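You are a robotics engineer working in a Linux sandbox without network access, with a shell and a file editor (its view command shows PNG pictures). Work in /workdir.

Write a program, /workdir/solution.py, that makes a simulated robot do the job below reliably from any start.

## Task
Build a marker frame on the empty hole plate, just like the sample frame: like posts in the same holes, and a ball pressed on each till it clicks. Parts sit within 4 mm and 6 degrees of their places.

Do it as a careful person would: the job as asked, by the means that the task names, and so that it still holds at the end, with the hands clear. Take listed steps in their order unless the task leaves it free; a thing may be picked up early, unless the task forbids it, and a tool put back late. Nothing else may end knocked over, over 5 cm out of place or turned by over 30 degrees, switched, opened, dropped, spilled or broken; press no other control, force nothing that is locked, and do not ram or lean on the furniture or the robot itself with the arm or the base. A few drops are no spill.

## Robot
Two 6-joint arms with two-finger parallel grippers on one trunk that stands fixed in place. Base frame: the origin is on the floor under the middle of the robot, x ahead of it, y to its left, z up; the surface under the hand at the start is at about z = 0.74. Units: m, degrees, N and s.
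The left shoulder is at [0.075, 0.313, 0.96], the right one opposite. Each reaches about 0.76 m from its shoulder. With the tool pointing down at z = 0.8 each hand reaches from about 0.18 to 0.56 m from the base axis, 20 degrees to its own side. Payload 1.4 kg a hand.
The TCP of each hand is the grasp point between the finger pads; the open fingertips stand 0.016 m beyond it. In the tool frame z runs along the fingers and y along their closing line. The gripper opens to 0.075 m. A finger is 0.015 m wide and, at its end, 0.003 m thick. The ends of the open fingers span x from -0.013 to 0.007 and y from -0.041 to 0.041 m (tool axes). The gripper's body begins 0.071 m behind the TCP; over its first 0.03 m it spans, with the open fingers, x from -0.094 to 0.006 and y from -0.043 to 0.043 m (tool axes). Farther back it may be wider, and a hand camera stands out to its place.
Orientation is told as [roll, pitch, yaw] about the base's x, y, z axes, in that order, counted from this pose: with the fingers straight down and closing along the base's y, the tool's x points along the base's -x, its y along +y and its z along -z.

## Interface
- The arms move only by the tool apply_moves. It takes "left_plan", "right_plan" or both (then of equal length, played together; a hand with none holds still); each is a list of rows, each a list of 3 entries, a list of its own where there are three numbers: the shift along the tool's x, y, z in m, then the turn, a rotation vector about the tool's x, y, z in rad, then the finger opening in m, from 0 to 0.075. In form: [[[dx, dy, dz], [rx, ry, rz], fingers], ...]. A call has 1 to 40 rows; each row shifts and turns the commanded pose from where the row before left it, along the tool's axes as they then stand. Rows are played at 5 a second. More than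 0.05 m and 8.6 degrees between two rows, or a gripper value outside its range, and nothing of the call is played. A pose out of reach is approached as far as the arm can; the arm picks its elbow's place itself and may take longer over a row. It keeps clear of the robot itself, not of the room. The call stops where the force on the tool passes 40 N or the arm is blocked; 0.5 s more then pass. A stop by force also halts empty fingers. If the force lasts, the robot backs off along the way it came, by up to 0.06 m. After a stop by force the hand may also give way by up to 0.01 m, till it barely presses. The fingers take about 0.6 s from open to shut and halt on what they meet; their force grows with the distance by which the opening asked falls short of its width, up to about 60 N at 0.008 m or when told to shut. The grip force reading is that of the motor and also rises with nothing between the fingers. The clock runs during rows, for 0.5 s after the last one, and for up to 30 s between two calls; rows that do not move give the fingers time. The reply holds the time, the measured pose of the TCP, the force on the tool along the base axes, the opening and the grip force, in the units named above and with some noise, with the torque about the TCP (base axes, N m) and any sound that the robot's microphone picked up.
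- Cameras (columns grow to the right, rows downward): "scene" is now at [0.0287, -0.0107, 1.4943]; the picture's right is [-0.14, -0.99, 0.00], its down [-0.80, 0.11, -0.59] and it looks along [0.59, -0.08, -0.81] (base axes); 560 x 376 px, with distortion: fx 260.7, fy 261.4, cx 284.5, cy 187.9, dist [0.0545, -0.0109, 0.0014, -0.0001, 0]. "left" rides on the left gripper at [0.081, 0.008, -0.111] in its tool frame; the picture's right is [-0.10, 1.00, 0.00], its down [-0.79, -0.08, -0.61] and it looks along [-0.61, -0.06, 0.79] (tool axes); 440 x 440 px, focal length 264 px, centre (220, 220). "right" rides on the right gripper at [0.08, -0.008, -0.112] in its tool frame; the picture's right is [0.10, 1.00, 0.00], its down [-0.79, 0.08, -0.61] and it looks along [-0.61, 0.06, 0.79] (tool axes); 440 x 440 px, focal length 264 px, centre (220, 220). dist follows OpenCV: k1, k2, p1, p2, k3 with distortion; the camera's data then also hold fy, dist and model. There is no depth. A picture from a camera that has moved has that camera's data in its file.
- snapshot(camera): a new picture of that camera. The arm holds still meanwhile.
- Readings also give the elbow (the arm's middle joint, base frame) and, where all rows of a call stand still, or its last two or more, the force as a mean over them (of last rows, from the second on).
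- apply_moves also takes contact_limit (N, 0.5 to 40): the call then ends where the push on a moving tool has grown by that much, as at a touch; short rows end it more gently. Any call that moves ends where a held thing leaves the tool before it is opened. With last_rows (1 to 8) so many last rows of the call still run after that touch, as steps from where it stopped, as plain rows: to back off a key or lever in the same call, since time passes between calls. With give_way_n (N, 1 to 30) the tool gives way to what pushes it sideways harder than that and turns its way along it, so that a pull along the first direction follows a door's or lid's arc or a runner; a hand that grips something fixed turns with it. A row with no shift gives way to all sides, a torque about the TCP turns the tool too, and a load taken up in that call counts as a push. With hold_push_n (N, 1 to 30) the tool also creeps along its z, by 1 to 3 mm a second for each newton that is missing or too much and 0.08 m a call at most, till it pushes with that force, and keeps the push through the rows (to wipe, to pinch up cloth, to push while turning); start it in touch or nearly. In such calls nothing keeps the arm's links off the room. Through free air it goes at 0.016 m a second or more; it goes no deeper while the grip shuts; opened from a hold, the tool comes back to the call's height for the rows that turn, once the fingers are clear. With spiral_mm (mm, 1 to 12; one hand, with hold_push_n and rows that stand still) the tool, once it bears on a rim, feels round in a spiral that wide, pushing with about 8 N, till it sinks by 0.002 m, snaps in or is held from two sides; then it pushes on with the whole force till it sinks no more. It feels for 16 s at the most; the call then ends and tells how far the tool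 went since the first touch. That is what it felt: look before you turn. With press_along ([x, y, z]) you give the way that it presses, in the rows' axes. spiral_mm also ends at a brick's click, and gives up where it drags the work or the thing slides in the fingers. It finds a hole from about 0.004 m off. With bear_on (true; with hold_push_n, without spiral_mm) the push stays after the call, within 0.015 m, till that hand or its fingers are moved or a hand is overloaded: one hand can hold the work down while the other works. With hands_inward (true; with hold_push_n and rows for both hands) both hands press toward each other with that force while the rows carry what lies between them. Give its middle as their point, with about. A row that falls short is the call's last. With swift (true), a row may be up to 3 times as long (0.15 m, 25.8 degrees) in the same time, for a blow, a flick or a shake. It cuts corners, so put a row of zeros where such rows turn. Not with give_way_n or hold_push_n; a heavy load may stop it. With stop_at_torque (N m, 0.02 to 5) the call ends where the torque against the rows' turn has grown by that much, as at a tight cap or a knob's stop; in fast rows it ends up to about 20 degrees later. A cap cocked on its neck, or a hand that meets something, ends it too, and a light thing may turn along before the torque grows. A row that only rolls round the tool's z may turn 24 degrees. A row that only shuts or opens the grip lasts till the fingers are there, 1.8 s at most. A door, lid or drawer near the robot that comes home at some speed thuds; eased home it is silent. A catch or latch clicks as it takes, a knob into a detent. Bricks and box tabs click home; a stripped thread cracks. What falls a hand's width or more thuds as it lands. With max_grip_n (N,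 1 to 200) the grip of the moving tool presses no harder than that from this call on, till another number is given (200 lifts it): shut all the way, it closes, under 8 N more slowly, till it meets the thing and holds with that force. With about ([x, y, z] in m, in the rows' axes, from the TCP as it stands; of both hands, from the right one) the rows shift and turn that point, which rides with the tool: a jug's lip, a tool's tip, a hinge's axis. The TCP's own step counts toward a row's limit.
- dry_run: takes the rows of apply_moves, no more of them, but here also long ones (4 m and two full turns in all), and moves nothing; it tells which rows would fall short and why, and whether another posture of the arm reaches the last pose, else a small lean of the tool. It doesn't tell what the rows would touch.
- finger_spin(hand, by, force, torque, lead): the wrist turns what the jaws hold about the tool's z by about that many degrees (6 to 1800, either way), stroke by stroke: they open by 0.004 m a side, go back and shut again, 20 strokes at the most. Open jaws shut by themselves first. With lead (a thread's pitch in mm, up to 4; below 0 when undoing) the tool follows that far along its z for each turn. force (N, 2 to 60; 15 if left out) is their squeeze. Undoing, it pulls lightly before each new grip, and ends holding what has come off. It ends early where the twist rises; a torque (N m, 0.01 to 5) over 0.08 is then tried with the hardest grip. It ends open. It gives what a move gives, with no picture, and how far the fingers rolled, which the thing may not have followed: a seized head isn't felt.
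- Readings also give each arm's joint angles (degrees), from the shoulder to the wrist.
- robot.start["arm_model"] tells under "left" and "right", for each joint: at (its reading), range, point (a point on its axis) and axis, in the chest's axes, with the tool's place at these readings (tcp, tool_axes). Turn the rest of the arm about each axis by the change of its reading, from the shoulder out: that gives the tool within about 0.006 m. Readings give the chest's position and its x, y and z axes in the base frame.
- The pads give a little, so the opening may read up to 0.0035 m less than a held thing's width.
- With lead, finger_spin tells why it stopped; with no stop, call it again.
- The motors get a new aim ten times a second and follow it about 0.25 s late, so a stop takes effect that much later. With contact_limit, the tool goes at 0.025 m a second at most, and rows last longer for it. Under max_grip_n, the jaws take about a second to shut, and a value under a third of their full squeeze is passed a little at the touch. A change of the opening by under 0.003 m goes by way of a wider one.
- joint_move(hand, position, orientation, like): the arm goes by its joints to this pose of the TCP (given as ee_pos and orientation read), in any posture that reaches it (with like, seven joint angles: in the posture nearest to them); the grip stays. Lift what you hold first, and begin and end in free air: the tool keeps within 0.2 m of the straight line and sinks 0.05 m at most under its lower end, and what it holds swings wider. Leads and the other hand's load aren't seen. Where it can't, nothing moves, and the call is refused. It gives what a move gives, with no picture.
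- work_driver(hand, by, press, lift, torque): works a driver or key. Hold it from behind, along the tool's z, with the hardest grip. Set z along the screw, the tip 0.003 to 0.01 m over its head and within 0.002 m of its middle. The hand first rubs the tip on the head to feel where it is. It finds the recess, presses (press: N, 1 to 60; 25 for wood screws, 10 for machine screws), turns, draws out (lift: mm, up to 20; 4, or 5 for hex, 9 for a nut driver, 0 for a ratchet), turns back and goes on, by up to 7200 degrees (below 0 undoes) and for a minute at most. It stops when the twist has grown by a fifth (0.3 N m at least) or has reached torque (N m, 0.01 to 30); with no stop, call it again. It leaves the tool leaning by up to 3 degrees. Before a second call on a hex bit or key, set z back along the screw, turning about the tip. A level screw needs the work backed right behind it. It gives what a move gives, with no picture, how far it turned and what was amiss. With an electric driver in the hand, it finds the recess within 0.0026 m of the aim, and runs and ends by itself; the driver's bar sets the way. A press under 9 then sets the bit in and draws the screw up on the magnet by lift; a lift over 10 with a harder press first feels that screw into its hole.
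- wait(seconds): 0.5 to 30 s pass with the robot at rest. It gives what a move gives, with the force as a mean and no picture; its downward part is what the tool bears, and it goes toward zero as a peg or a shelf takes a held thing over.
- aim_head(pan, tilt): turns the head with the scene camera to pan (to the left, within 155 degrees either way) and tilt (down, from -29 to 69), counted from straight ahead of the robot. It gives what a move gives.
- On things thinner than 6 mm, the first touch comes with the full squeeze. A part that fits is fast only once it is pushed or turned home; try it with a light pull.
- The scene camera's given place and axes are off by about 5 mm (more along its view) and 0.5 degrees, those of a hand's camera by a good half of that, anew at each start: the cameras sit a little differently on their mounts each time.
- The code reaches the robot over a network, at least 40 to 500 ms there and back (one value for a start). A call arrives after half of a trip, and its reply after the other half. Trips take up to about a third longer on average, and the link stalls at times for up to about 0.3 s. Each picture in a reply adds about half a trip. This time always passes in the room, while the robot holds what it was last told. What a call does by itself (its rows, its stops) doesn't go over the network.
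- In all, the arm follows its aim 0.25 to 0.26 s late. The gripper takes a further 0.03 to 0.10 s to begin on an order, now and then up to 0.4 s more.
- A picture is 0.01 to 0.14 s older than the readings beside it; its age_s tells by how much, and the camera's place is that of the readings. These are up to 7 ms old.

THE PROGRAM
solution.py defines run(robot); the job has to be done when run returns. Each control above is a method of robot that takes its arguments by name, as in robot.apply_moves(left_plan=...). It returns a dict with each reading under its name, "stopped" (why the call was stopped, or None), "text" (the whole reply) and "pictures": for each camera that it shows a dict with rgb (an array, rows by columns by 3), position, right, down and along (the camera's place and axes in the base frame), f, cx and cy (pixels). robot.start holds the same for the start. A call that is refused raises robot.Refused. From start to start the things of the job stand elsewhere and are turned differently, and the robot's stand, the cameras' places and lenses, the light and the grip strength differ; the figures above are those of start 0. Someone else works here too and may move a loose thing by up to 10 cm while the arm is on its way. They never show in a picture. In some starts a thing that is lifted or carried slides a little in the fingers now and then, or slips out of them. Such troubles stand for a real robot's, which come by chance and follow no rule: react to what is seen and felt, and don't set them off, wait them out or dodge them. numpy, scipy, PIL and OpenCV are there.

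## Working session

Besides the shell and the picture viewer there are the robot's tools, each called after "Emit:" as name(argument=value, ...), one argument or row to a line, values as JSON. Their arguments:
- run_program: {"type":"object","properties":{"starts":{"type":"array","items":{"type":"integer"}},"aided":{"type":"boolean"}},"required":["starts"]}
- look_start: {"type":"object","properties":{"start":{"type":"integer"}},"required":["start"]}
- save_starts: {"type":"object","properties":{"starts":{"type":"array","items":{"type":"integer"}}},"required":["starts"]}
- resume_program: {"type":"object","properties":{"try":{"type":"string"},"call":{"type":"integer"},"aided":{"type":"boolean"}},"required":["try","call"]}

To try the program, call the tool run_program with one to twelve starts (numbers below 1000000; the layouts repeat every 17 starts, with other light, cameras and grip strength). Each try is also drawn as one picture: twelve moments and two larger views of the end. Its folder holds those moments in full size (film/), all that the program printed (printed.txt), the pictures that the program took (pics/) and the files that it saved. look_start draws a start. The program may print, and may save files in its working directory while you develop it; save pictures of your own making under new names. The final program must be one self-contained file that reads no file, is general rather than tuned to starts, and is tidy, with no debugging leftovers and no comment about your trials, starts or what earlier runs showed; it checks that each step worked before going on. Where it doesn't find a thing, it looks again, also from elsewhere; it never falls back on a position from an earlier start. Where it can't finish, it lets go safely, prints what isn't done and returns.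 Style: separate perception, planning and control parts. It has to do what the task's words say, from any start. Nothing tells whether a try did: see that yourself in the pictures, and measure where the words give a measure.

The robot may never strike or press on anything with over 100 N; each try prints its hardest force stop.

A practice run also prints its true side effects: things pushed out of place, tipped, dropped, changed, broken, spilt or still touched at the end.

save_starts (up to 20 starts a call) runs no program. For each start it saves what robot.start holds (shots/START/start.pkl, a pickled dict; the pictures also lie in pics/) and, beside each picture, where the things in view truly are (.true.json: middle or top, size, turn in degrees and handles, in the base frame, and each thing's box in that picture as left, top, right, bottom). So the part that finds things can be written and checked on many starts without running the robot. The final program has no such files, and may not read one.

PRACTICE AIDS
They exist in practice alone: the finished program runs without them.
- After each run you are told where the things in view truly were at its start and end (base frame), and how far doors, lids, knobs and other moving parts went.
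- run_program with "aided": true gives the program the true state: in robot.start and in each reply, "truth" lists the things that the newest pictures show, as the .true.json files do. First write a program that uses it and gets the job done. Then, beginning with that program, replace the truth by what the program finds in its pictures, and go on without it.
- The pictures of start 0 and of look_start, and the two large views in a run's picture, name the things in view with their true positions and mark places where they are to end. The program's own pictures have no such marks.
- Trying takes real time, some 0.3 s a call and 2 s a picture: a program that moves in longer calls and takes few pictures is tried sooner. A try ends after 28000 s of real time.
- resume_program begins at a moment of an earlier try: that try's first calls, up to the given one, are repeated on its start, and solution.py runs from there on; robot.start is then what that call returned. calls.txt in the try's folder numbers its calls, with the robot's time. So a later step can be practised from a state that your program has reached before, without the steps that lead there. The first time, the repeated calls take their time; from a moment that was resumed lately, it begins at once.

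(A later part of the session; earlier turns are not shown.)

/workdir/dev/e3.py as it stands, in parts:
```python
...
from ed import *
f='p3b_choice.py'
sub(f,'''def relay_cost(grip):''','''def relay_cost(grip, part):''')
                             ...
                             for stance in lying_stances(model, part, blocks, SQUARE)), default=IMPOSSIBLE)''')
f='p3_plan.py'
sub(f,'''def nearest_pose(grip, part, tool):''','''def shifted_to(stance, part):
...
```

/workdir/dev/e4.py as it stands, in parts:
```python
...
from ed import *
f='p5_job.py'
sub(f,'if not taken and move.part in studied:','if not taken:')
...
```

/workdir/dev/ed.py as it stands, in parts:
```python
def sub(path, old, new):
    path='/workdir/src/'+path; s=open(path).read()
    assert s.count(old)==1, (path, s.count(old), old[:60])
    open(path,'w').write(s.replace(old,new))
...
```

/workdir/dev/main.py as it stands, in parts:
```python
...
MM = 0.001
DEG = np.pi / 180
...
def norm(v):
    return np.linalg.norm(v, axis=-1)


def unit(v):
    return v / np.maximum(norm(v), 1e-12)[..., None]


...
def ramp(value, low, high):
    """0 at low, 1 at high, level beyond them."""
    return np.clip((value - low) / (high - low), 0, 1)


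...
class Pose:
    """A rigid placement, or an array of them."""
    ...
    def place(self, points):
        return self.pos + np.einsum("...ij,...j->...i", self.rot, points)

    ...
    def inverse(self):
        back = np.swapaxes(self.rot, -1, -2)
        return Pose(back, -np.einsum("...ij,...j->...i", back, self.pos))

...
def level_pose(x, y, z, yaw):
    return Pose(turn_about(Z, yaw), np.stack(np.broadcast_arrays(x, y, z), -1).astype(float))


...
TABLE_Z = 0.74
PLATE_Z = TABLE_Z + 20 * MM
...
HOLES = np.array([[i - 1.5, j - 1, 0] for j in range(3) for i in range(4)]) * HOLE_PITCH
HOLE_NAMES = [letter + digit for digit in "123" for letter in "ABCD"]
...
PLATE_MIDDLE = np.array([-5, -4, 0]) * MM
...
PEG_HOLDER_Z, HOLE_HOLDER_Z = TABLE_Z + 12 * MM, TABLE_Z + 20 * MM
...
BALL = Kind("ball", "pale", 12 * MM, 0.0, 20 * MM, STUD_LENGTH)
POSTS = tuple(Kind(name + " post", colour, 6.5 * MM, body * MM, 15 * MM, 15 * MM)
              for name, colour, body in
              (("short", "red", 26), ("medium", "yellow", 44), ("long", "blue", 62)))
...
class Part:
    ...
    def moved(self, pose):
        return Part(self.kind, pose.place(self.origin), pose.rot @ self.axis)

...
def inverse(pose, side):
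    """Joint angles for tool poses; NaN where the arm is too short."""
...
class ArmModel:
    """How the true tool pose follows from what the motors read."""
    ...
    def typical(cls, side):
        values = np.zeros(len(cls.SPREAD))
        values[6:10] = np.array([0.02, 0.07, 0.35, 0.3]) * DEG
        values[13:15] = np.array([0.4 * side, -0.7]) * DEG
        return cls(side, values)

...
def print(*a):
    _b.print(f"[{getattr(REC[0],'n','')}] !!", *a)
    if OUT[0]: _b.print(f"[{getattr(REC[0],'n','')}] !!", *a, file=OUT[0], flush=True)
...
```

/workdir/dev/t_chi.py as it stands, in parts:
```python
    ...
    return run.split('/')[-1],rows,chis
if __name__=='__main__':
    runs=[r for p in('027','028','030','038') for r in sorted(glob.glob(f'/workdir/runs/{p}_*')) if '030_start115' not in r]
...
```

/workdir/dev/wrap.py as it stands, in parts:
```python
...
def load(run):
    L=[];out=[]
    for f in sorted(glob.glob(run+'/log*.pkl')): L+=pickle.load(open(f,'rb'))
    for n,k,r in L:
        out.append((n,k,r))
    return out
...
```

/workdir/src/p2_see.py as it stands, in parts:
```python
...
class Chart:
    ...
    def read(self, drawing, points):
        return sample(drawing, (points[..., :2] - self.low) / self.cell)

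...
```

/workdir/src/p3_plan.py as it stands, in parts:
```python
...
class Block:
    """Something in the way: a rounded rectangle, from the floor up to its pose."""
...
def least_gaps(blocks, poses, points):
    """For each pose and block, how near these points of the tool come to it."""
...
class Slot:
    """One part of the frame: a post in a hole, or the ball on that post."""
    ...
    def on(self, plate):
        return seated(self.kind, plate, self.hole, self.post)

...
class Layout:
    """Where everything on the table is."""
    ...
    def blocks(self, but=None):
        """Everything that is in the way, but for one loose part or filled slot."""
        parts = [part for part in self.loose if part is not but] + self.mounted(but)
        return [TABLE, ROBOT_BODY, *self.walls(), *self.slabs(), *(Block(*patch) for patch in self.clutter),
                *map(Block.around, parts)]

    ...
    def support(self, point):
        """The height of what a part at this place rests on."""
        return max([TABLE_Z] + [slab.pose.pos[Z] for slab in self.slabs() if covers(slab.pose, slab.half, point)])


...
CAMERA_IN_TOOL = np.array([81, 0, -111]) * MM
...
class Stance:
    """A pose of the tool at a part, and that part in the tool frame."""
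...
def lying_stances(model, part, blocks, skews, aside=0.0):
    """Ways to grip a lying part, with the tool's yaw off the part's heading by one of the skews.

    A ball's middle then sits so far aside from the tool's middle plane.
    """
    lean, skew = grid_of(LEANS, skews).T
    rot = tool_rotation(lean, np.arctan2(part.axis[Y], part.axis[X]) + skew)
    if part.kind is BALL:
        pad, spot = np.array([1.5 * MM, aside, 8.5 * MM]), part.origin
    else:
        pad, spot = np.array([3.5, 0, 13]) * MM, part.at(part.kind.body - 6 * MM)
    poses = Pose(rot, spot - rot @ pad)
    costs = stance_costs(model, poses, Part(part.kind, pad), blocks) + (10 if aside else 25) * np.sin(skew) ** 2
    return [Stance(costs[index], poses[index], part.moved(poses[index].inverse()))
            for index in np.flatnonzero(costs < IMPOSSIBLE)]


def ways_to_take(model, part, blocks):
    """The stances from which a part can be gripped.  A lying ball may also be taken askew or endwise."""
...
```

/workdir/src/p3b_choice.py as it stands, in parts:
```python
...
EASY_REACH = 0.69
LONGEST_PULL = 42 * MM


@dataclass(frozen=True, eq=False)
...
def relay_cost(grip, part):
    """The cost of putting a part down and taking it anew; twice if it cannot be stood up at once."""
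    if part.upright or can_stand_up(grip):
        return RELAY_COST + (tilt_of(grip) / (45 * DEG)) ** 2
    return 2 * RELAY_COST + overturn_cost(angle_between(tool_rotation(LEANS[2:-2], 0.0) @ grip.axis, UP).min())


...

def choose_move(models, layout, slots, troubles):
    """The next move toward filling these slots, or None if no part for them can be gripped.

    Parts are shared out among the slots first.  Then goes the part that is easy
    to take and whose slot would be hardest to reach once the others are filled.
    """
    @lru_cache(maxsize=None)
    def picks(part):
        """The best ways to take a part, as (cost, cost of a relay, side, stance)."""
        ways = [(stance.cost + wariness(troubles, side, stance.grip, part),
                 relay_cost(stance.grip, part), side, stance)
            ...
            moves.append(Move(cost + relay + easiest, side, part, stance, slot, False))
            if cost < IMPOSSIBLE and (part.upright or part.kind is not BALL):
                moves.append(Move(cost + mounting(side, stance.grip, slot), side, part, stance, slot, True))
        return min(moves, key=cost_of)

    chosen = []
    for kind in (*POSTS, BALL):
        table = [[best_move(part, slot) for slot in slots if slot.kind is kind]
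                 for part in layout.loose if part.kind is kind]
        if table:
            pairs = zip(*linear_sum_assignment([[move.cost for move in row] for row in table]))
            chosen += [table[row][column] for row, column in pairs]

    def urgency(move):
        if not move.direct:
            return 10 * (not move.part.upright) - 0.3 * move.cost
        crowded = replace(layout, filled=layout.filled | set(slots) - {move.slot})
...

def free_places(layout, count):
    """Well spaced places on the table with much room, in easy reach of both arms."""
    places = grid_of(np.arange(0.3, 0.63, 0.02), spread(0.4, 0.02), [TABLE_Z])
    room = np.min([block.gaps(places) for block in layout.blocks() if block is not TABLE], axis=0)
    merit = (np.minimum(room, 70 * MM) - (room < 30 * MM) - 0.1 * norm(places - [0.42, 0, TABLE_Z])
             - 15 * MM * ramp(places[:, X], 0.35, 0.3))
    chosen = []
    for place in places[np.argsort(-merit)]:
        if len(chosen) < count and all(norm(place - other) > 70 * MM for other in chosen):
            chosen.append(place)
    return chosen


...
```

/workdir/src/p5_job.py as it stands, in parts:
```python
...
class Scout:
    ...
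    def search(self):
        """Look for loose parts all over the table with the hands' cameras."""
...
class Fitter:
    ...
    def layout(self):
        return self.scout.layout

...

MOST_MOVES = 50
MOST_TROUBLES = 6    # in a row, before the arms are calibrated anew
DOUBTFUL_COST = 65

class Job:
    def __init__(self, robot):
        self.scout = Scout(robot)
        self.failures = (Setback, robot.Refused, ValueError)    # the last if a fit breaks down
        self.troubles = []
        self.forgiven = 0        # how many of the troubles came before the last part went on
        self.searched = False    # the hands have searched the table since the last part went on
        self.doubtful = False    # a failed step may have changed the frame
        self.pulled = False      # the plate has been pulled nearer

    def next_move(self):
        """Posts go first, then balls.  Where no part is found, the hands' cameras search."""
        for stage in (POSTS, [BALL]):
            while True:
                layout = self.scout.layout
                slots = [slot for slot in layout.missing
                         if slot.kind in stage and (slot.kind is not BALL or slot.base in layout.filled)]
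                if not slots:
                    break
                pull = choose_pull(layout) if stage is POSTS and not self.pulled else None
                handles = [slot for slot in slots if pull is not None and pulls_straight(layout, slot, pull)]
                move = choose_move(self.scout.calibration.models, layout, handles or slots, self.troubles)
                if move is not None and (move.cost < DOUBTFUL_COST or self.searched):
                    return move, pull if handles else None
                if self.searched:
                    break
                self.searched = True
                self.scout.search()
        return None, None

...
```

View /workdir/runs/041_start1010/film.png

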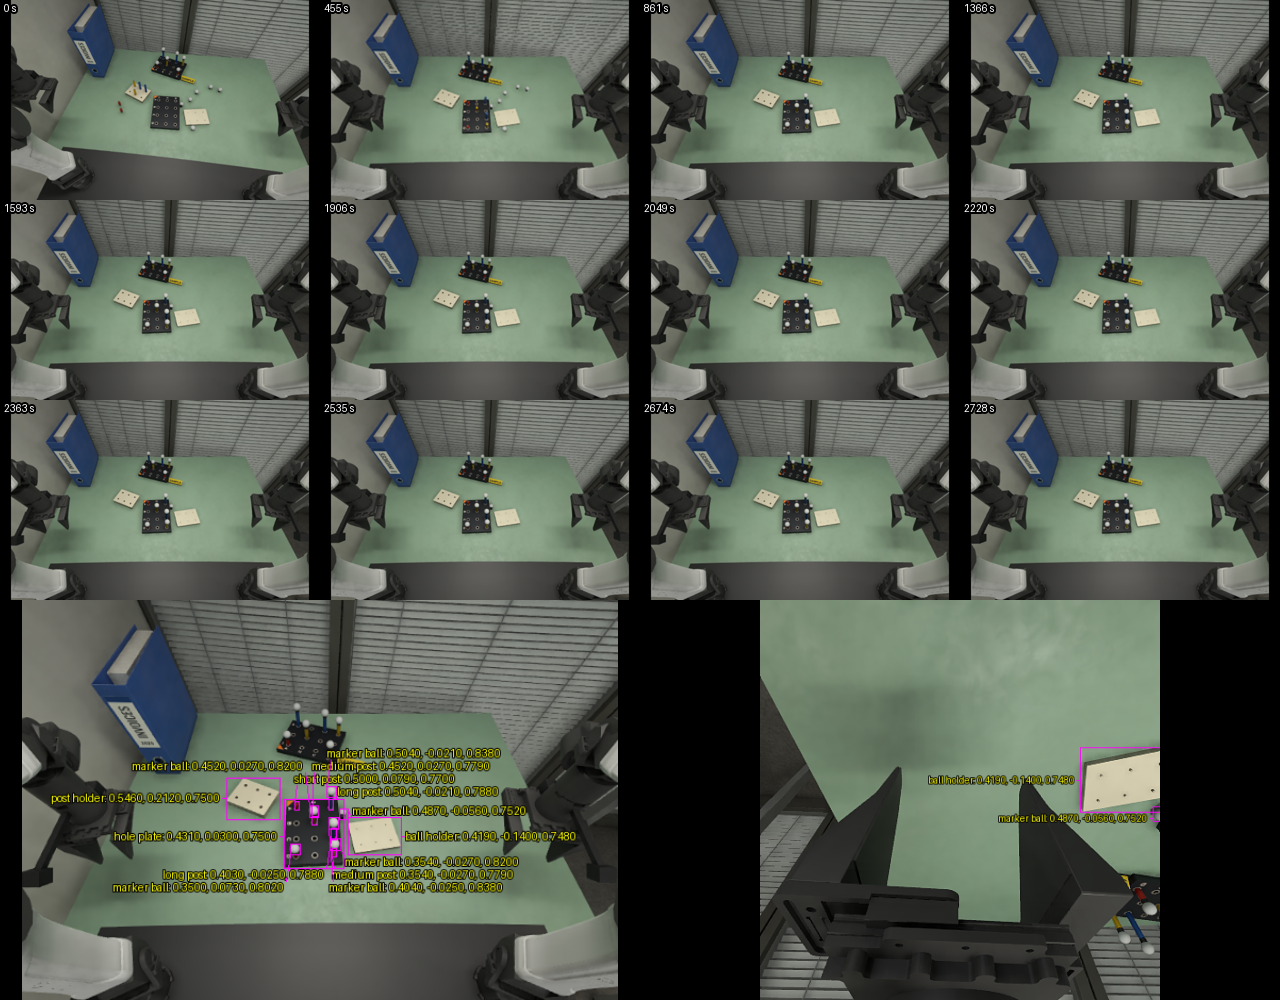

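```bash
cd /workdir; grep -E "MOVE|!!|SEARCH|SET DOWN" runs/038_start602/notes.txt | cut -c1-130; grep -m3 "survey" runs/038_start602/notes.txt | cut -c1-420; cat dev/shot.py; ls runs/041_start1010/pics | grep png | sed -n 150,392p | tr '\n' ' ' | sed 's/.png//g'
```

```text
[52] MOVE 1 m@[525.5 221.5 760. ] medium post at D3 15.00 9.73 True None 
[78] MOVE 1 s@[405.1 276.5 755. ] short post at A1 15.00 0.52 True None 
[103] MOVE 1 s@[447.4 298.6 755. ] short post at D1 10.00 0.32 True None 
[130] MOVE 1 m@[587.5 239.5 760. ] medium post at B2 36.00 3.53 True None 
[159] MOVE 1 l@[558.5 163.5 760. ] long post at C3 25.00 4.59 True None 
[187] MOVE 1 l@[575. 202. 760.] long post at A3 30.00 1.00 True None 
[218] MOVE -1 b@[ 348. -126.  760.] ball at D1 10.00 0.45 True None 
[245] MOVE -1 b@[ 640. -238.  760.] ball at A1 33.00 2.67 True None 
[275] MOVE -1 b@[ 528.5 -112.   760. ] ball at C3 15.00 0.58 True None 
[304] MOVE -1 b@[ 590.  -151.5  760. ] ball at B2 25.00 1.30 True None 
[334] MOVE -1 b@[ 622.  -295.5  760. ] ball at A3 25.00 1.56 True None 
[374] MOVE -1 b@[492.  -61.5 760. ] ball at D3 -0.00 6.43 True None 
[379] MOVE -1 b@[493.4 -60.5 752. ]ax[ 0.95 -0.12  0.29] ball at D3 33.14 54.47 False None 
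[395]r SET DOWN b@[360. 240. 752.]ax[-0.83  0.37  0.43] 18.06 
[406] MOVE 1 b@[360. 240. 752.]ax[-0.83  0.37  0.43] ball at D3 -22.67 16.67 False None 
[419]l SET DOWN b@[320. 180. 760.] 0.62 
[428] MOVE 1 b@[320. 180. 760.] ball at D3 10.00 0.76 True None 
[467] !! The frame is complete.
[10] survey 2 s@[399.1 286.5 755. ] s@[441.9 308.6 755. ] m@[581.5 249.  760. ] m@[519.5 231.5 760. ] l@[569. 212. 760.] l@[554.  173.5 760. ] b@[ 524.  -101.5  760. ] b@[ 585.5 -140.   760. ] b@[ 634.5 -228.   760. ] b@[ 616.5 -284.5  760. ] b@[486.  -51.5 760. ] b@[ 342.  -115.5  760. ] b@[342.3 -22.9 780. ] 
[51] survey 2 s@[399.1 286.5 755. ] s@[441.4 308.6 755. ] m@[581.5 249.  760. ] m@[519.5 231.5 760. ] l@[569. 212. 760.] l@[554.  173.5 760. ] b@[ 524.  -101.5  760. ] b@[ 584.5 -140.   760. ] b@[ 617.5 -285.5  760. ] b@[ 634.5 -228.   760. ] b@[486.  -51.5 760. ] b@[ 342. -116.  760.] b@[342.3 -22.9 780. ] 
[52] survey 2 s@[405.1 276.5 755. ] s@[447.4 298.6 755. ] m@[587.5 239.  760. ] m@[525.5 221.5 760. ] l@[575. 202. 760.] l@[560.  163.5 760. ] b@[ 530. -112.  760.] b@[ 590.  -151.5  760. ] b@[ 640.5 -238.   760. ] b@[ 622.5 -294.5  760. ] b@[492.  -60.5 760. ] b@[ 348. -126.  760.] b@[348.3 -32.9 780. ] 
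"""shot.py RUN n,n,.. [scale] : the pictures taken at or before these calls, side by side"""
import sys;sys.path.insert(0,'/workdir/dev');import wrap,glob,cv2,numpy as np
L=wrap.load(sorted(glob.glob('/workdir/runs/'+sys.argv[1]))[0]);ims=[];sc=float(sys.argv[3]) if len(sys.argv)>3 else 1
for n in map(int,sys.argv[2].split(',')):
    while not(isinstance(L[n][2],dict) and L[n][0]=='snapshot'):n-=1
    p=wrap.unpack(L[n][2])['pictures'][L[n][1]['camera']]['rgb'][...,::-1]
    if p.shape[0]==440:p=p[::-1,::-1]
    p=cv2.resize(np.ascontiguousarray(p),None,fx=sc,fy=sc,interpolation=cv2.INTER_CUBIC);cv2.putText(p,str(n),(5,20),0,0.6,(0,0,255),2);ims.append(p)
h=max(i.shape[0] for i in ims);ims=[np.pad(i,((0,h-i.shape[0]),(0,0),(0,0))) for i in ims]
cv2.imwrite('/workdir/dev/v/m.png',np.hstack(ims))
271_right 273_right 275_right 283_scene 285_right 293_scene 295_right 297_right 299_right 303_right 306_right 310_right 312_right 321_scene 323_right 325_right 327_right 331_right 333_right 336_right 338_right 340_right 348_scene 350_right 352_right 354_right 358_right 360_right 364_right 366_right 375_scene 377_right 379_right 383_right 385_right 387_right 389_right 392_right 395_right 397_right 399_right 402_right 404_right 408_right 410_right 412_right 415_right 417_right 421_right 424_right 433_scene 435_left 443_scene 445_left 453_scene 455_right 458_scene 460_right 463_scene 465_left 467_left 469_left 471_left 473_left 477_right 479_right 481_right 483_right 486_right 489_scene 491_left 499_scene 501_left 514_left 516_left 520_right 522_right 525_scene 527_left 529_left 531_left 533_left 535_left 537_left 540_scene 542_right 544_right 546_right 548_right 550_right 552_right 555_scene 556_scene 558_left 566_scene 568_left 576_scene 578_right 581_scene 583_right 586_scene 588_left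 590_left 592_left 594_left 596_left 600_right 602_right 604_right 606_right 608_right 611_scene 613_left 621_scene 623_left 636_left 638_left 642_right 644_right 647_scene 649_left 651_left 653_left 655_left 657_left 659_left 662_scene 664_right 666_right 668_right 670_right 672_right 674_right 677_scene 678_scene 680_left 688_scene 690_left 698_scene 700_right 703_scene 705_right 707_right 719_scene 721_right 724_scene 726_left 728_left 730_left 732_left 734_left 738_right 740_right 742_right 744_right 746_right 749_scene 751_left 764_left 766_left 770_right 772_right 775_scene 777_left 779_left 781_left 783_left 785_left 787_left 790_scene 792_right 794_right 796_right 798_right 800_right 802_right 805_scene 806_scene 808_left 816_scene 818_left 826_scene 828_right 831_scene 833_right 836_scene 838_left 840_left 842_left 844_left 846_left 850_right 852_right 854_right 856_right 858_right 861_scene 863_left 871_scene 873_left 886_left 888_left 892_right 894_right 897_scene 899_left 901_left 903_left 905_left 907_left 909_left 912_scene 914_right 916_right 918_right 920_right 922_right 924_right 927_scene 928_scene 930_left 938_scene 940_left 948_scene 950_right 953_scene 955_right 958_scene 960_left 962_left 964_left 966_left 968_left 972_right 974_right 976_right 978_right 980_right 983_scene 985_left 993_scene 995_left 
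```

```bash
cd /workdir; sed -n 1,115p src/p2_see.py; sed -n 350,432p src/p2_see.py; sed -n 718,738p src/p2_see.py
```

```text
# =============================================================================
# Perception: pictures
# =============================================================================

TABLE_COLOUR = np.array([0.85, 1.0, 0.86])   # under white light, green set to 1


def table_colour(rgb):
    """The table's colour in a picture: that of its greenest large area."""
    smooth = cv2.blur(rgb.astype(np.float32), (5, 5))
    r, g, b = np.moveaxis(smooth, -1, 0)
    greenness = g / (r + b + 1) * (g > 60)
    return np.median(smooth[np.abs(greenness - np.percentile(greenness, 92)) < 0.015], axis=0)


def camera_pose(picture):
    axes = np.stack([picture["right"], picture["down"], picture["along"]], 1)
    return Pose(Rotation.from_matrix(axes).as_matrix(), np.array(picture["position"], float))


def sample(image, pixels, outside=0.0):
    """Interpolated values of an image at any array of (column, row) places."""
    flat = np.nan_to_num(pixels.reshape(-1, 2), nan=-9).astype(np.float32)
    width = 1024
    padded = np.zeros((-(-max(len(flat), 1) // width) * width, 2), np.float32)
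    padded[:len(flat)] = flat
    values = cv2.remap(image, padded.reshape(-1, width, 2), None, cv2.INTER_LINEAR,
                       borderMode=cv2.BORDER_CONSTANT, borderValue=(outside,) * 3)
    return values.reshape(len(padded), -1)[:len(flat)].reshape(pixels.shape[:-1] + image.shape[2:])


class View:
    """A white-balanced picture with its camera, and the hand if that is in it."""

    def __init__(self, picture, camera, table, tool=None, opening=None):
        self.camera, self.tool, self.opening = camera, tool, opening
        self.focal = np.array([picture["f"], picture.get("fy", picture["f"])])
        self.centre = np.array([picture["cx"], picture["cy"]]) - 0.5
        self.distortion = np.array(picture.get("dist", np.zeros(5)), float)
        self.rgb = (picture["rgb"] * (TABLE_COLOUR / table)).astype(np.float32)
        self.size = np.array(self.rgb.shape[1::-1])

    @property
    def eye(self):
        return self.camera.pos

    def project(self, points):
        local = (points - self.eye) @ self.camera.rot
        flat = local[..., :2] / np.maximum(local[..., 2:], 1e-3)
        if self.distortion.any():
            k1, k2, p1, p2, k3 = self.distortion
            x, y = flat[..., 0], flat[..., 1]
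            r2 = np.minimum(x * x + y * y, 4.0)
            radial = 1 + r2 * (k1 + r2 * (k2 + r2 * k3))
            flat = np.stack([x * radial + 2 * p1 * x * y + p2 * (r2 + 2 * x * x),
                             y * radial + 2 * p2 * x * y + p1 * (r2 + 2 * y * y)], -1)
        return flat * self.focal + self.centre

    def rays(self, pixels):
        flat = ((pixels - self.centre) / self.focal).reshape(-1, 1, 2)
        flat = cv2.undistortPoints(flat, np.eye(3), self.distortion).reshape(pixels.shape)
        return unit(np.concatenate([flat, np.ones_like(flat[..., :1])], -1)) @ self.camera.rot.T

    def at_height(self, points, z):
        """Where the lines of sight through these points come to height z."""
        rays = points - self.eye
        return self.eye + rays * ((z - self.eye[Z]) / np.minimum(rays[..., Z], -1e-4))[..., None]

    def toward_height(self, point, z, flat=0.06):
        """The same for one point; but a line of sight that falls by only about flat tells less, and moves it less."""
        ray = unit(point - self.eye)
        return point + ray * (z - point[Z]) * ray[Z] / (ray[Z] ** 2 + flat ** 2)

    def shows(self, points, margin=1.5 * MM):
        """Whether points are in the picture and not behind the hand."""
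        pixels = self.project(points)
        shown = np.all((pixels > 3) & (pixels < self.size - 4), axis=-1)
        if self.tool is not None:
            to_tool = self.tool.inverse()
            eye = to_tool.place(self.eye)
            rays = to_tool.place(points) - eye
            depths = np.minimum(np.arange(0.06, 0.175, 0.0025), norm(rays)[..., None])
            along = eye + unit(rays)[..., None, :] * depths[..., None]
            shown &= ~inside_hand(along, self.opening, margin).any(-1)
        return shown

    @cached_property
    def likeness(self):
        """For each colour that matters, how much every pixel looks like it (0 to 1)."""
        r, g, b = np.moveaxis(self.rgb, -1, 0)
        light = (r + g + b) / 3
        hue = (g - b) / np.maximum(r - b, 0.05)
        scale = np.maximum(light, 0.3)
        warmth, greenness = (r - b) / scale, (g - (r + b) / 2) / scale
        maps = {
            "red": ramp((r - g) / scale, 0.05, 0.4) * ramp(hue, 0.55, 0.35) * ramp(r, 1.15, 0.95),
            "orange": ramp(r - b, 0.4, 0.8) * ramp(hue, 0.2, 0.3) * ramp(hue, 0.65, 0.55),
            "yellow": ramp(warmth, 0.35, 0.65) * ramp(hue, 0.48, 0.6) * ramp(light, 0.12, 0.25),
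            "blue": ramp(-warmth, 0.12, 0.5),
            "beige": ramp(warmth, 0.07, 0.13) * ramp(greenness, 0.1, 0.06) * ramp(light, 0.7, 0.95),
            "pale": ramp(greenness, 0.125, 0.06) * ramp(np.abs(warmth), 0.15, 0.08)
            * ramp(light, 0.45, 0.65),
            "green": ramp(greenness, 0.07, 0.12) * ramp(np.abs(warmth), 0.3, 0.15)
            * ramp(light, 0.3, 0.45),
            "dark": ramp(self.rgb.max(-1), 0.6, 0.35),
        }
        glossy = ramp(greenness, 0.08, 0.03) * ramp(np.abs(warmth), 0.25, 0.15) * ramp(light, 0.9, 0.7)
        maps["plate"] = np.maximum(maps["dark"], glossy)
        return {name: image.astype(np.float32) for name, image in maps.items()}

    @cached_property
    def contrast(self):
        """Linear colour mixes, in which an edge of that colour keeps its exact place."""
        r, g, b = np.moveaxis(self.rgb, -1, 0)
        light = (r + g + b) / 3
GLOW = 0.1              # pixels by which a pale ball looks larger than it is


def silhouette_scores(view, kind, middles, axes, likeness):
    """For many placements of a part: its colour within the outline, less that round it."""
    rays = unit(middles - view.eye)
    slant = dot(axes, rays)[:, None]
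    lengthwise = unit(axes - rays * slant + 1e-6)
    crosswise = np.cross(rays, lengthwise) * kind.radius
    if kind is BALL:
        half_length = kind.radius
        circle = heading(np.arange(10) * 36 * DEG)[:, :2]
        inside, outside = np.vstack([0.3 * circle[::2], 0.75 * circle]), 1.35 * circle
    else:
        half_length = kind.body / 2 * np.sqrt(1 - slant ** 2) + kind.radius * np.abs(slant)
        inside = grid_of(np.linspace(-0.8, 0.8, 6), [-0.55, 0, 0.55])
        outside = np.vstack([grid_of([-0.5, 0, 0.5], [-1.6, 1.6]), grid_of([-1.25, 1.25], [-0.4, 0.4])])

    def mean_at(pattern):
        points = (middles[:, None] + (lengthwise * half_length)[:, None] * pattern[:, :1]
                  + crosswise[:, None] * pattern[:, 1:])
        return sample(likeness, view.project(points)).mean(1)

    return mean_at(inside) - 0.6 * mean_at(outside)


def spot_part(view, kind, seed, reach, step, support, likeness):
    """How a part best stands, and a post best lies, near the line of sight through seed.

    Returns (score, part) for each, the better first.
    """
    floor = support(view.at_height(seed, PLATE_Z + kind.body / 2))
    shifts = np.pad(grid_of(*[spread(reach, step)] * 2), ((0, 0), (0, 1)))

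    def best(axis, z, bonus=0.0):
        middles = view.at_height(seed, z) + shifts
        scores = silhouette_scores(view, kind, middles, np.broadcast_to(axis, middles.shape), likeness)
        return scores.max() + bonus, Part(kind, middles[scores.argmax()] - axis * kind.body / 2, axis)

    if kind is BALL:
        return [best(UP, floor + BALL.below)]
    standing = best(UP, max(floor, TABLE_Z + kind.below) + kind.body / 2, 0.1)
    lying = max((best(axis, floor + kind.radius) for axis in heading(np.arange(0, 180, 12) * DEG)), key=score_of)
    return sorted([standing, lying], key=score_of, reverse=True)


def paint_out(view, likeness, part, grow):
    """Remove a part's outline from a colour map, so that it is not found again."""
    ends = view.project(np.array([part.origin, part.at(part.kind.body)]))
    depth = dot(part.middle - view.eye, view.camera.rot[:, Z])
    width = 2 * part.kind.radius * view.focal[0] / max(depth, 0.05) + 2 * grow
    start, end = (tuple(int(v) for v in np.clip(np.round(16 * p), -1e5, 1e5)) for p in ends)
    cv2.line(likeness, start, end, 0.0, int(np.ceil(width)), cv2.LINE_8, 4)


def likeness_without(view, kind, known):
    likeness = view.likeness[kind.colour].copy()
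    for part in known:
        if part.kind is kind:
            paint_out(view, likeness, part, 1.5)
    return likeness


def spot_parts(view, kind, support, known):
    """All that looks like a part of this kind, with scores, other than those known."""
    likeness = likeness_without(view, kind, known)
    chart = Chart(view, *WORK_AREA, 2 * MM, PLATE_Z + kind.body / 2)
    blur = 0.6 * kind.radius / chart.cell
    untried = chart.shown.copy()
    found = []
    for _ in range(40):
        drawing = chart.draw(likeness)
        blobs = (cv2.GaussianBlur(drawing, (0, 0), blur)
                 - cv2.GaussianBlur(drawing, (0, 0), 3 * blur)) * untried
        if blobs.max() < 0.17:
            break
        seed = chart.points[np.unravel_index(blobs.argmax(), blobs.shape)]
        score, part = spot_part(view, kind, seed, 8 * MM + kind.body / 2, 1.5 * MM, support, likeness)[0]
        untried[norm(chart.points - seed) < 2 * kind.radius] = 0
        if score > 0.45:
            found.append((score, part))
            paint_out(view, likeness, part, 1.5)
    return found

def find_loose_parts(view, support, known, plates, clutter):
    """The posts and balls that stand or lie about on the table, other than those known."""
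    ground = view.likeness["green"] + view.likeness["beige"]
    ring = heading(np.arange(16) * 22.5 * DEG) * 24 * MM
    marks = np.array([plate.place(CORNER_MARK) for plate in plates])
    parts = []
    for kind in (*POSTS, BALL):
        for score, part in spot_parts(view, kind, support, known):
            behind = view.at_height(part.middle, TABLE_Z)
            on_plate = any(covers(plate_middle(plate), PLATE_HALF, point)
                           for plate in plates for point in (behind, part.middle))
            if (score > (0.55 if kind is BALL else 0.45)
                    and (on_plate or sample(ground, view.project(part.middle + ring)).mean() > 0.3)
                    and norm(marks - view.at_height(part.middle, PLATE_Z)).min() > 13 * MM
                    and not any(covers(pose, half, behind, 4 * MM) for pose, half in clutter)):
                parts.append(part)
    return parts


def find_fingertip(view, sign):
```

```bash
cd /workdir; cat > dev/pics.py <<'EOF'
"""pics.py RUN name,name,.. [scale] [cols]: pictures of a run side by side"""
import sys,cv2,numpy as np
sc=float(sys.argv[3]) if len(sys.argv)>3 else 1; cols=int(sys.argv[4]) if len(sys.argv)>4 else 4; ims=[]
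for n in sys.argv[2].split(','):
    p=cv2.imread(f'/workdir/runs/{sys.argv[1]}/pics/{n}.png')
    if p.shape[0]==440:p=p[::-1,::-1]
    else: p=cv2.resize(p[80:300,170:390],(440,440),interpolation=cv2.INTER_CUBIC)
    p=cv2.resize(np.ascontiguousarray(p),None,fx=sc,fy=sc,interpolation=cv2.INTER_CUBIC);cv2.putText(p,n,(5,20),0,0.6,(0,0,255),2);ims.append(p)
while len(ims)%cols: ims.append(0*ims[0])
cv2.imwrite('/workdir/dev/v/m.png',np.vstack([np.hstack(ims[i:i+cols]) for i in range(0,len(ims),cols)]))
EOF
python3 dev/pics.py 041_start1010 433_scene,435_left,445_left,455_right,460_right,467_left,479_right,491_left,501_left,578_right,583_right,705_right 0.9
```

```text
(no output)
```

View /workdir/dev/v/m.png

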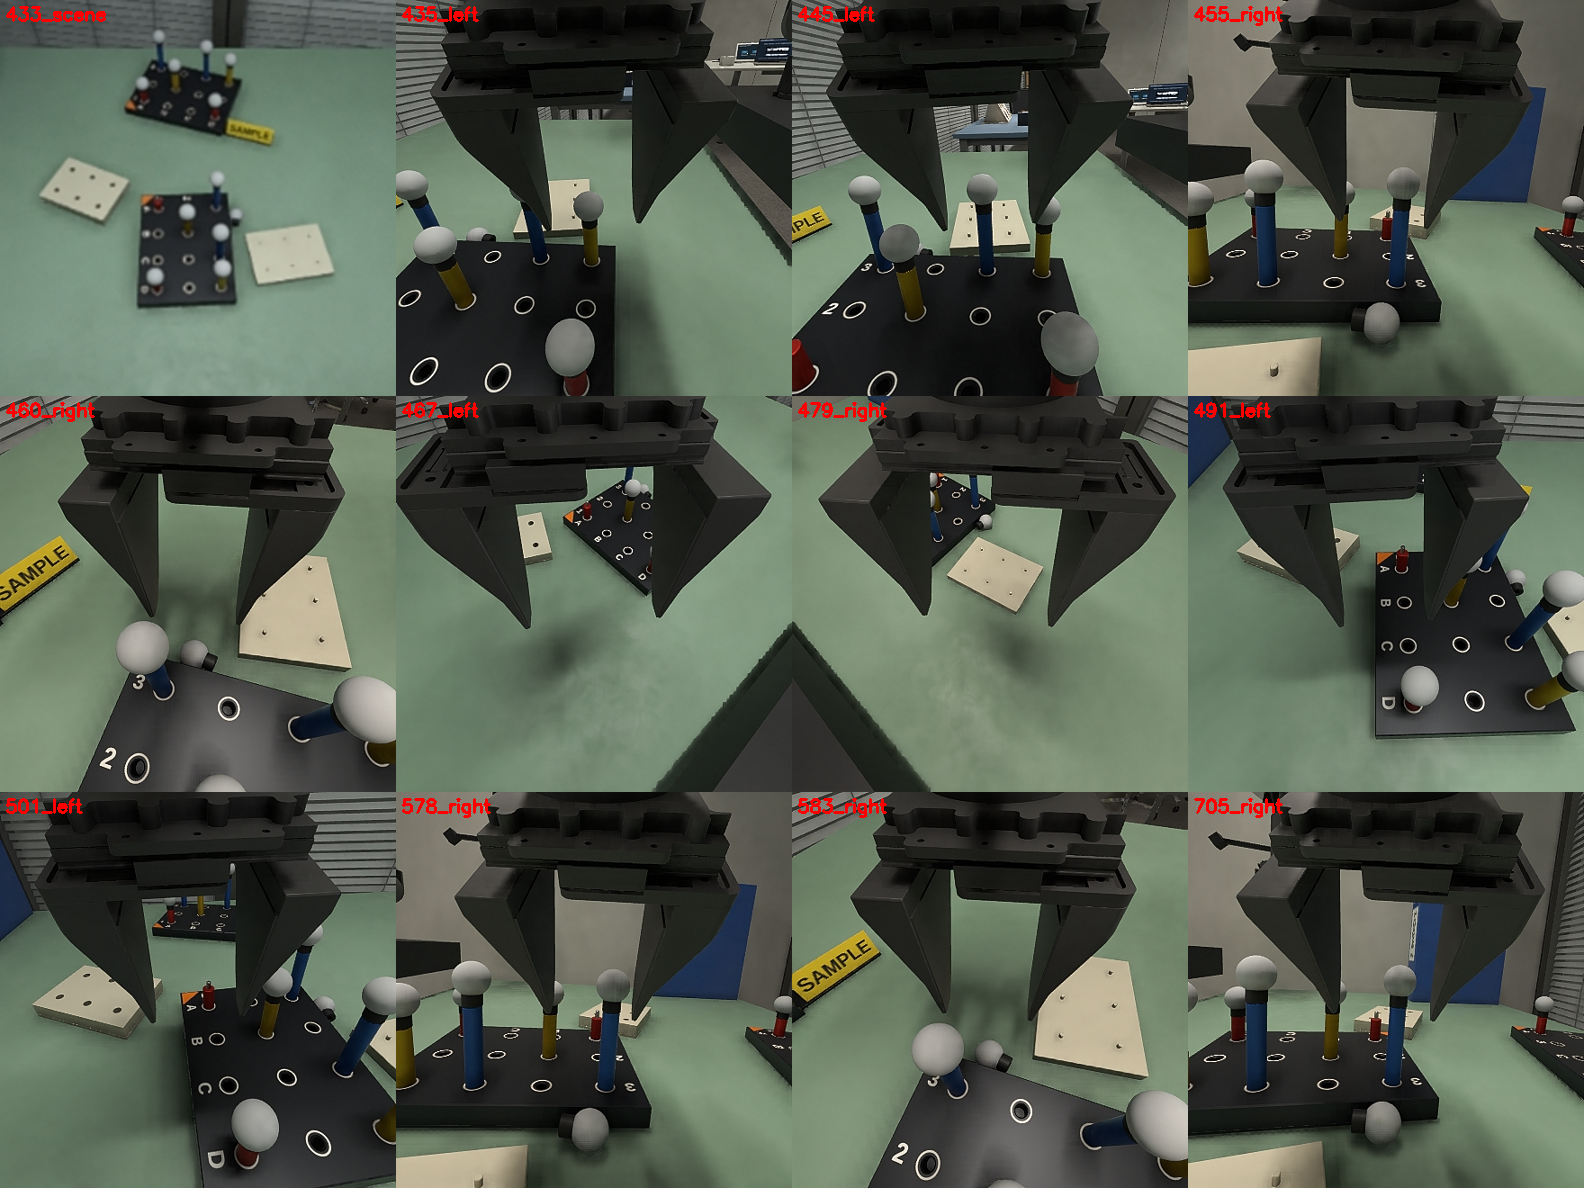

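```bash
cd /workdir; ls shots | tr '\n' ' '; ls shots/7 shots/7/pics 2>/dev/null; python3 - <<'EOF'
import glob,json
f=sorted(glob.glob('/workdir/shots/7/**/*.true.json',recursive=True))
print(f); print(open(f[0]).read()[:900])
EOF
grep -h -m1 "survey" runs/03[89]_*/notes.txt | wc -l
```

```text
0 1 10 11 115 12 13 132 14 149 15 16 166 17 18 183 19 2 20 200 201 202 203 204 205 206 207 208 209 21 210 211 212 213 214 215 216 217 218 219 22 220 221 222 223 224 225 226 227 228 229 23 230 231 232 233 234 235 236 237 238 239 24 240 241 242 243 244 245 246 247 248 249 25 250 251 252 253 254 255 256 257 258 259 26 260 261 262 263 264 265 266 267 268 269 27 270 271 272 273 274 28 285 29 290 291 292 296 3 30 302 307 308 309 31 313 319 32 324 325 326 33 330 336 34 341 342 343 35 353 358 359 36 360 37 370 375 376 377 38 387 39 393 394 4 40 404 41 410 411 42 421 427 43 438 44 45 455 46 47 472 48 489 49 5 50 506 51 52 53 54 55 56 6 7 8 9 shots/7:
pics
start.pkl

shots/7/pics:
000_left.json
000_left.png
000_left.true.json
000_right.json
000_right.png
000_right.true.json
000_scene.json
000_scene.png
000_scene.true.json
['/workdir/shots/7/pics/000_left.true.json', '/workdir/shots/7/pics/000_right.true.json', '/workdir/shots/7/pics/000_scene.true.json']
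{"time_s": 0.0, "things": [{"name": "hole plate", "centre": [0.431, 0.03, 0.75], "size": [0.204, 0.154, 0.02], "yaw": -178.0, "tilt": 0, "foot_top_z": [0.74, 0.76], "box": [0, 74, 171, 227]}, {"name": "short post", "centre": [0.405, 0.277, 0.765], "size": [0.013, 0.013, 0.05], "yaw": 18.0, "tilt": 0, "foot_top_z": [0.74, 0.79], "box": [281, 134, 296, 157]}, {"name": "short post", "centre": [0.448, 0.299, 0.765], "size": [0.013, 0.013, 0.05], "yaw": -92.0, "tilt": 0, "foot_top_z": [0.74, 0.79], "box": [293, 163, 308, 187]}, {"name": "medium post", "centre": [0.524, 0.222, 0.779], "size": [0.013, 0.013, 0.068], "yaw": -115.0, "tilt": 0, "foot_top_z": [0.745, 0.813], "box": [237, 214, 247, 243]}, {"name": "medium post", "centre": [0.587, 0.24, 0.779], "size": [0.013, 0.013, 0.068], "yaw": -115.0, "tilt": 0, "foot_top_z": [0.745, 0.813], "box": [247, 243, 257, 271]}, {"name": "long post", "c
24
```

```bash
cd /workdir/dev; cat > t_hem.py <<'EOF'
import glob,json,pickle,time
from main import *
from builtins import print
PAT={0:0,3:0,5:1,11:1,8:2,10:2}
def things(n):
    seen=[]
    for m in range(n,510,17):
        for f in glob.glob(f'/workdir/shots/{m}/pics/*.true.json'):
            for t in json.load(open(f))['things']:
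                if not any(t['name']==s['name'] and np.linalg.norm(np.subtract(t['centre'],s['centre']))<0.01 for s in seen): seen.append(t)
    return seen
def plate_of(t):
    p=level_pose(t['centre'][0],t['centre'][1],PLATE_Z,t['yaw']*DEG); return Pose(p.rot,p.place(-PLATE_MIDDLE))
if __name__=='__main__':
  for n in range(17):
    T=things(n); pl=plate_of([t for t in T if t['name']=='hole plate'][0])
    H=pl.place(HOLES[list(PAT)]); out=[]
    for t in T:
        if 'ball' in t['name'] and 'holder' not in t['name'] or t['name'].endswith('post'):
            d=norm((H-t['centre'])[:,:2]); 
            if d.min()<0.085: out.append((t['name'][:8],round(d.min()*1000),HOLE_NAMES[list(PAT)[d.argmin()]],t['tilt']))
    print(n,out)
EOF
python3 t_hem.py
```

```text
0 [('marker b', 74, 'D1', 0)]
1 []
2 []
3 [('short po', 65, 'D3', 0)]
4 []
5 [('short po', 84, 'C3', 0)]
6 []
7 [('marker b', 38, 'A3', 90)]
8 []
9 [('marker b', 72, 'A1', 0)]
10 [('marker b', 72, 'A1', 0)]
11 [('marker b', 79, 'D3', 0), ('marker b', 57, 'D1', 0)]
12 [('short po', 51, 'D3', 0)]
13 []
14 [('marker b', 72, 'D1', 0)]
15 [('long pos', 82, 'D3', 0)]
16 [('short po', 68, 'A1', 0)]
```

```bash
cd /workdir; cat > /tmp/fix.py <<'EOF'
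import sys; sys.path.insert(0,'/workdir/dev')
from ed import *
sub('p3_plan.py','''    return [Stance(costs[index], poses[index], part.moved(poses[index].inverse()))
''','''    sight_line = np.linspace(pad, CAMERA_IN_TOOL, 30)[:8]
    costs += 15 * ramp(least_gaps(blocks, poses, sight_line).min(-1), 0.9 * part.kind.radius, 0)
    return [Stance(costs[index], poses[index], part.moved(poses[index].inverse()))
''')
sub('p3b_choice.py','''def choose_move(models, layout, slots, troubles):
    """The next move toward filling these slots, or None if no part for them can be gripped.
''','''def choose_move(models, layout, parts, slots, troubles):
    """The next move of these loose parts toward these slots, or None if none of them can be gripped.
''')
sub('p3b_choice.py','for part in layout.loose if part.kind is kind]','for part in parts if part.kind is kind]')
sub('p3b_choice.py','''def free_places(layout, count):''','''def choose_clearing(models, layout, troubles):
    """A move that takes a ball away from where a post that is still missing would hem it in, or None."""
    posts = [slot.on(layout.plate) for slot in layout.missing if slot.kind is not BALL]
    balls = [part for part in layout.loose if part.kind is BALL and layout.support(part.origin) == TABLE_Z
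             and any(norm((post.origin - part.origin)[:2]) < HEMMED_IN for post in posts)]
    move = choose_move(models, layout, balls, [slot for slot in layout.missing if slot.kind is BALL], troubles)
    return None if move is None else replace(move, direct=False)


def free_places(layout, count):''')
sub('p3b_choice.py','LONGEST_PULL = 42 * MM\n','LONGEST_PULL = 42 * MM\nHEMMED_IN = 48 * MM\n')
sub('p5_job.py','''        """Posts go first, then balls.  Where no part is found, the hands' cameras search."""
''','''        """Room is made first; then go the posts, then the balls.  Where no part is found, the hands search."""
        models = self.scout.calibration.models
        if self.clearings < MOST_CLEARINGS:
            move = choose_clearing(models, self.scout.layout, self.troubles)
            if move is not None:
                self.clearings += 1
                return move, None
''')
sub('p5_job.py','choose_move(self.scout.calibration.models, layout, handles or slots, self.troubles)','choose_move(models, layout, layout.loose, handles or slots, self.troubles)')
sub('p5_job.py','''        self.pulled = False      # the plate has been pulled nearer
''','''        self.pulled = False      # the plate has been pulled nearer
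        self.clearings = 0       # moves that were only to make room
''')
sub('p5_job.py','MOST_MOVES = 50\n','MOST_MOVES = 50\nMOST_CLEARINGS = 5\n')
EOF
python3 /tmp/fix.py && bash dev/build.sh; cd dev; cat > t_hem2.py <<'EOF'
from t_hem import *
T=things(7); g=lambda n:[t for t in T if t['name']==n]
pl=plate_of(g('hole plate')[0]); 
print([t['name'] for t in T])
sp=level_pose(0.74,0.03,PLATE_Z,2.9)
slots=tuple(Slot(k,h,POSTS[p]) for h,p in PAT.items() for k in (POSTS[p],BALL))
hold=tuple(level_pose(*t['centre'][:2],z,t['yaw']*DEG) for t,z in ((g('ball holder')[0],PEG_HOLDER_Z),(g('post holder')[0],HOLE_HOLDER_Z)))
balls=[Part(BALL,np.r_[t['centre'][:2],0.76]) for t in g('marker ball') if t['tilt']<10 and t['centre'][2]<0.78]
models={s:ArmModel.typical(s) for s in (1,-1)}
for name,ball in (('up',Part(BALL,np.array([0.49,-0.057,0.76]))),('lying',Part(BALL,np.array([0.491,-0.0565,0.752]),unit(np.array([0.95,-0.12,0.29]))))):
  for filled in (frozenset(),frozenset(s for s in slots if not(s.hole==0 and s.kind is BALL))):
    L=Layout(Block(level_pose(0.57,0,TABLE_Z,0),np.array([0.36,0.55])),pl,sp,slots,filled,tuple(balls*(not filled)+[ball]),hold)
    ways=sorted(((s.cost+relay_cost(s.grip,ball),s.cost,side,s) for side,m in models.items() for s in ways_to_take(m,ball,L.blocks(ball))),key=score_of)
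    print(name,len(filled))
    for c,c0,side,s in ways[:5]:
        print('   ',round(c,1),round(c0,1),side,'tool z',s.tool.rot[:,2].round(2),'y',s.tool.rot[:,1].round(2),'grip axis',s.grip.axis.round(2),'cam',(s.tool.place(CAMERA_IN_TOOL)-ball.origin).round(3))
    t=time.time(); m=choose_clearing(models,L,[]); print(None if m is None else (m.cost,m.side,str(m.slot)),time.time()-t)
EOF
python3 t_hem2.py
```

```text
['hole plate', 'short post', 'short post', 'medium post', 'medium post', 'long post', 'long post', 'marker ball', 'marker ball', 'marker ball', 'marker ball', 'marker ball', 'marker ball', 'post holder', 'ball holder']
up 0
    16.2 2.1 -1 tool z [ 0.    0.26 -0.97] y [-1.  0.  0.] grip axis [-0.26  0.   -0.97] cam [ 0.   -0.11  0.09]
    16.4 2.3 -1 tool z [ 0.    0.17 -0.98] y [-1.  0.  0.] grip axis [-0.17  0.   -0.98] cam [ 0.  -0.1  0.1]
    16.5 2.3 -1 tool z [ 0.    0.34 -0.94] y [-1.  0.  0.] grip axis [-0.34  0.   -0.94] cam [ 0.   -0.12  0.08]
    16.9 2.6 -1 tool z [ 0.    0.42 -0.91] y [-1.  0.  0.] grip axis [-0.42  0.   -0.91] cam [ 0.   -0.12  0.07]
    17.0 3.0 -1 tool z [ 0.    0.09 -1.  ] y [-1.  0.  0.] grip axis [-0.09  0.   -1.  ] cam [ 0.   -0.09  0.11]
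(np.float64(2.135627616291544), -1, 'ball at D3') 0.9902784824371338
up 11
    19.5 4.3 -1 tool z [ 0.    0.74 -0.67] y [-1.  0.  0.] grip axis [-0.74  0.   -0.67] cam [ 0.   -0.14  0.02]
    20.2 5.2 -1 tool z [ 0.07  0.7  -0.71] y [-0.99  0.1   0.  ] grip axis [-0.71  0.   -0.71] cam [-0.01 -0.14  0.02]
    21.9 6.6 -1 tool z [-0.08  0.77 -0.63] y [-0.99 -0.1   0.  ] grip axis [-0.78  0.   -0.63] cam [ 0.01 -0.14  0.01]
    22.1 7.2 -1 tool z [ 0.07  0.67 -0.74] y [-0.99  0.1   0.  ] grip axis [-0.67  0.   -0.74] cam [-0.01 -0.14  0.03]
    22.5 7.1 -1 tool z [-0.08  0.79 -0.6 ] y [-0.99 -0.1   0.  ] grip axis [-0.8  0.  -0.6] cam [ 0.01 -0.14  0.  ]
None 0.00015091896057128906
lying 0
    42.3 14.3 -1 tool z [-0.01  0.36 -0.93] y [-1.   -0.01  0.  ] grip axis [ 0.02 -0.95 -0.32] cam [-0.   -0.12  0.08]
    42.4 14.4 -1 tool z [-0.    0.31 -0.95] y [-1.   -0.01  0.  ] grip axis [ 0.04 -0.95 -0.32] cam [-0.   -0.11  0.09]
    42.5 14.5 -1 tool z [-0.01  0.41 -0.91] y [-1.   -0.01  0.  ] grip axis [ 0.   -0.95 -0.32] cam [-0.   -0.12  0.08]
    42.6 14.6 -1 tool z [-0.    0.26 -0.97] y [-1.   -0.01  0.  ] grip axis [ 0.05 -0.95 -0.31] cam [-0.   -0.11  0.1 ]
    42.7 14.7 -1 tool z [-0.01  0.45 -0.89] y [-1.   -0.01  0.  ] grip axis [-0.01 -0.95 -0.32] cam [-0.   -0.12  0.07]
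(np.float64(42.34083183091483), -1, 'ball at D3') 0.9314281940460205
lying 11
    44.5 16.5 -1 tool z [-0.01  0.74 -0.67] y [-1.   -0.01  0.  ] grip axis [-0.13 -0.95 -0.29] cam [-0.   -0.14  0.02]
    45.0 17.0 -1 tool z [ 0.04  0.74 -0.67] y [-1.    0.06  0.  ] grip axis [-0.17 -0.95 -0.24] cam [-0.01 -0.14  0.02]
    45.4 17.4 -1 tool z [ 0.04  0.71 -0.71] y [-1.    0.06  0.  ] grip axis [-0.16 -0.95 -0.25] cam [-0.01 -0.14  0.03]
    45.4 17.4 -1 tool z [ 0.09  0.7  -0.71] y [-0.99  0.13  0.  ] grip axis [-0.2  -0.96 -0.2 ] cam [-0.02 -0.14  0.03]
    45.4 17.4 -1 tool z [-0.07  0.77 -0.63] y [-1.   -0.08  0.  ] grip axis [-0.1  -0.94 -0.34] cam [ 0.01 -0.14  0.01]
None 0.00015211105346679688
```

```bash
cd /workdir; grep -n -iE "stop|refus" runs/041_start1004/calls.txt runs/041_start1007/calls.txt | head; cat runs/041_start1004/printed.txt; awk '{print $4}' runs/041_start1004/calls.txt | sort | uniq -c; ls runs/041_start1004/pics | grep png | tr '\n' ' ' | sed 's/.png//g'
```

```text
the ball is not where it was
the left arm was stopped: stopped in row 9 (left hand): the force on the tool passed its limit at 40 N (the readings are from after the stop); the commanded pose is now the measured one
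The frame is complete.
      1 aim_head
    284 apply_moves
     33 joint_move
    148 snapshot
000_left 000_right 000_scene 009_scene 010_scene 011_scene 014_left 016_left 018_left 021_left 024_left 029_right 031_right 035_scene 038_left 040_left 043_left 045_left 048_left 050_left 054_scene 057_right 059_right 062_right 065_right 067_right 070_right 074_scene 075_scene 078_left 080_left 085_left 087_left 089_left 091_left 096_left 104_scene 107_left 109_left 111_left 116_left 118_left 123_left 129_left 131_left 133_left 137_left 146_scene 148_left 151_left 155_left 157_left 160_left 162_left 166_left 174_scene 176_left 178_left 183_left 185_left 189_left 192_left 196_left 204_scene 206_left 208_left 213_left 215_left 218_left 220_left 224_left 232_scene 234_left 236_left 242_left 245_left 249_left 251_left 255_left 258_left 261_left 265_left 272_scene 274_right 277_scene 279_right 281_right 283_right 288_right 290_right 292_right 294_right 302_scene 304_right 307_scene 309_left 311_left 315_left 317_left 320_left 322_left 330_scene 332_right 340_scene 342_right 344_right 348_right 350_right 354_right 356_right 366_scene 368_right 370_right 374_right 376_right 378_right 380_right 390_scene 392_right 394_right 396_right 400_right 402_right 404_right 406_right 415_scene 417_right 419_right 421_right 425_right 433_scene 435_left 445_scene 447_left 449_left 454_left 458_left 466_scene 468_right 470_right 474_right 478_right 480_right 483_right 485_right 487_right 496_scene 498_left 500_left 504_right 506_right 
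```

```bash
cd /workdir; sed -n 392,410p runs/041_start1004/calls.txt | tr '\n' ';'; python3 dev/pics.py 041_start1004 330_scene,332_right,340_scene,433_scene,435_left,445_scene,447_left,449_left 0.9
```

```text
392 769.8 s joint_move;393 770.0 s snapshot;394 780.1 s apply_moves;395 780.2 s snapshot;396 783.0 s apply_moves;397 783.8 s joint_move;398 784.9 s apply_moves;399 785.9 s apply_moves;400 788.0 s apply_moves;401 793.8 s apply_moves;402 794.7 s joint_move;403 796.3 s apply_moves;404 797.2 s joint_move;405 797.3 s snapshot;406 807.2 s apply_moves;407 807.4 s snapshot;408 810.3 s apply_moves;409 810.4 s snapshot;410 811.8 s apply_moves;
```

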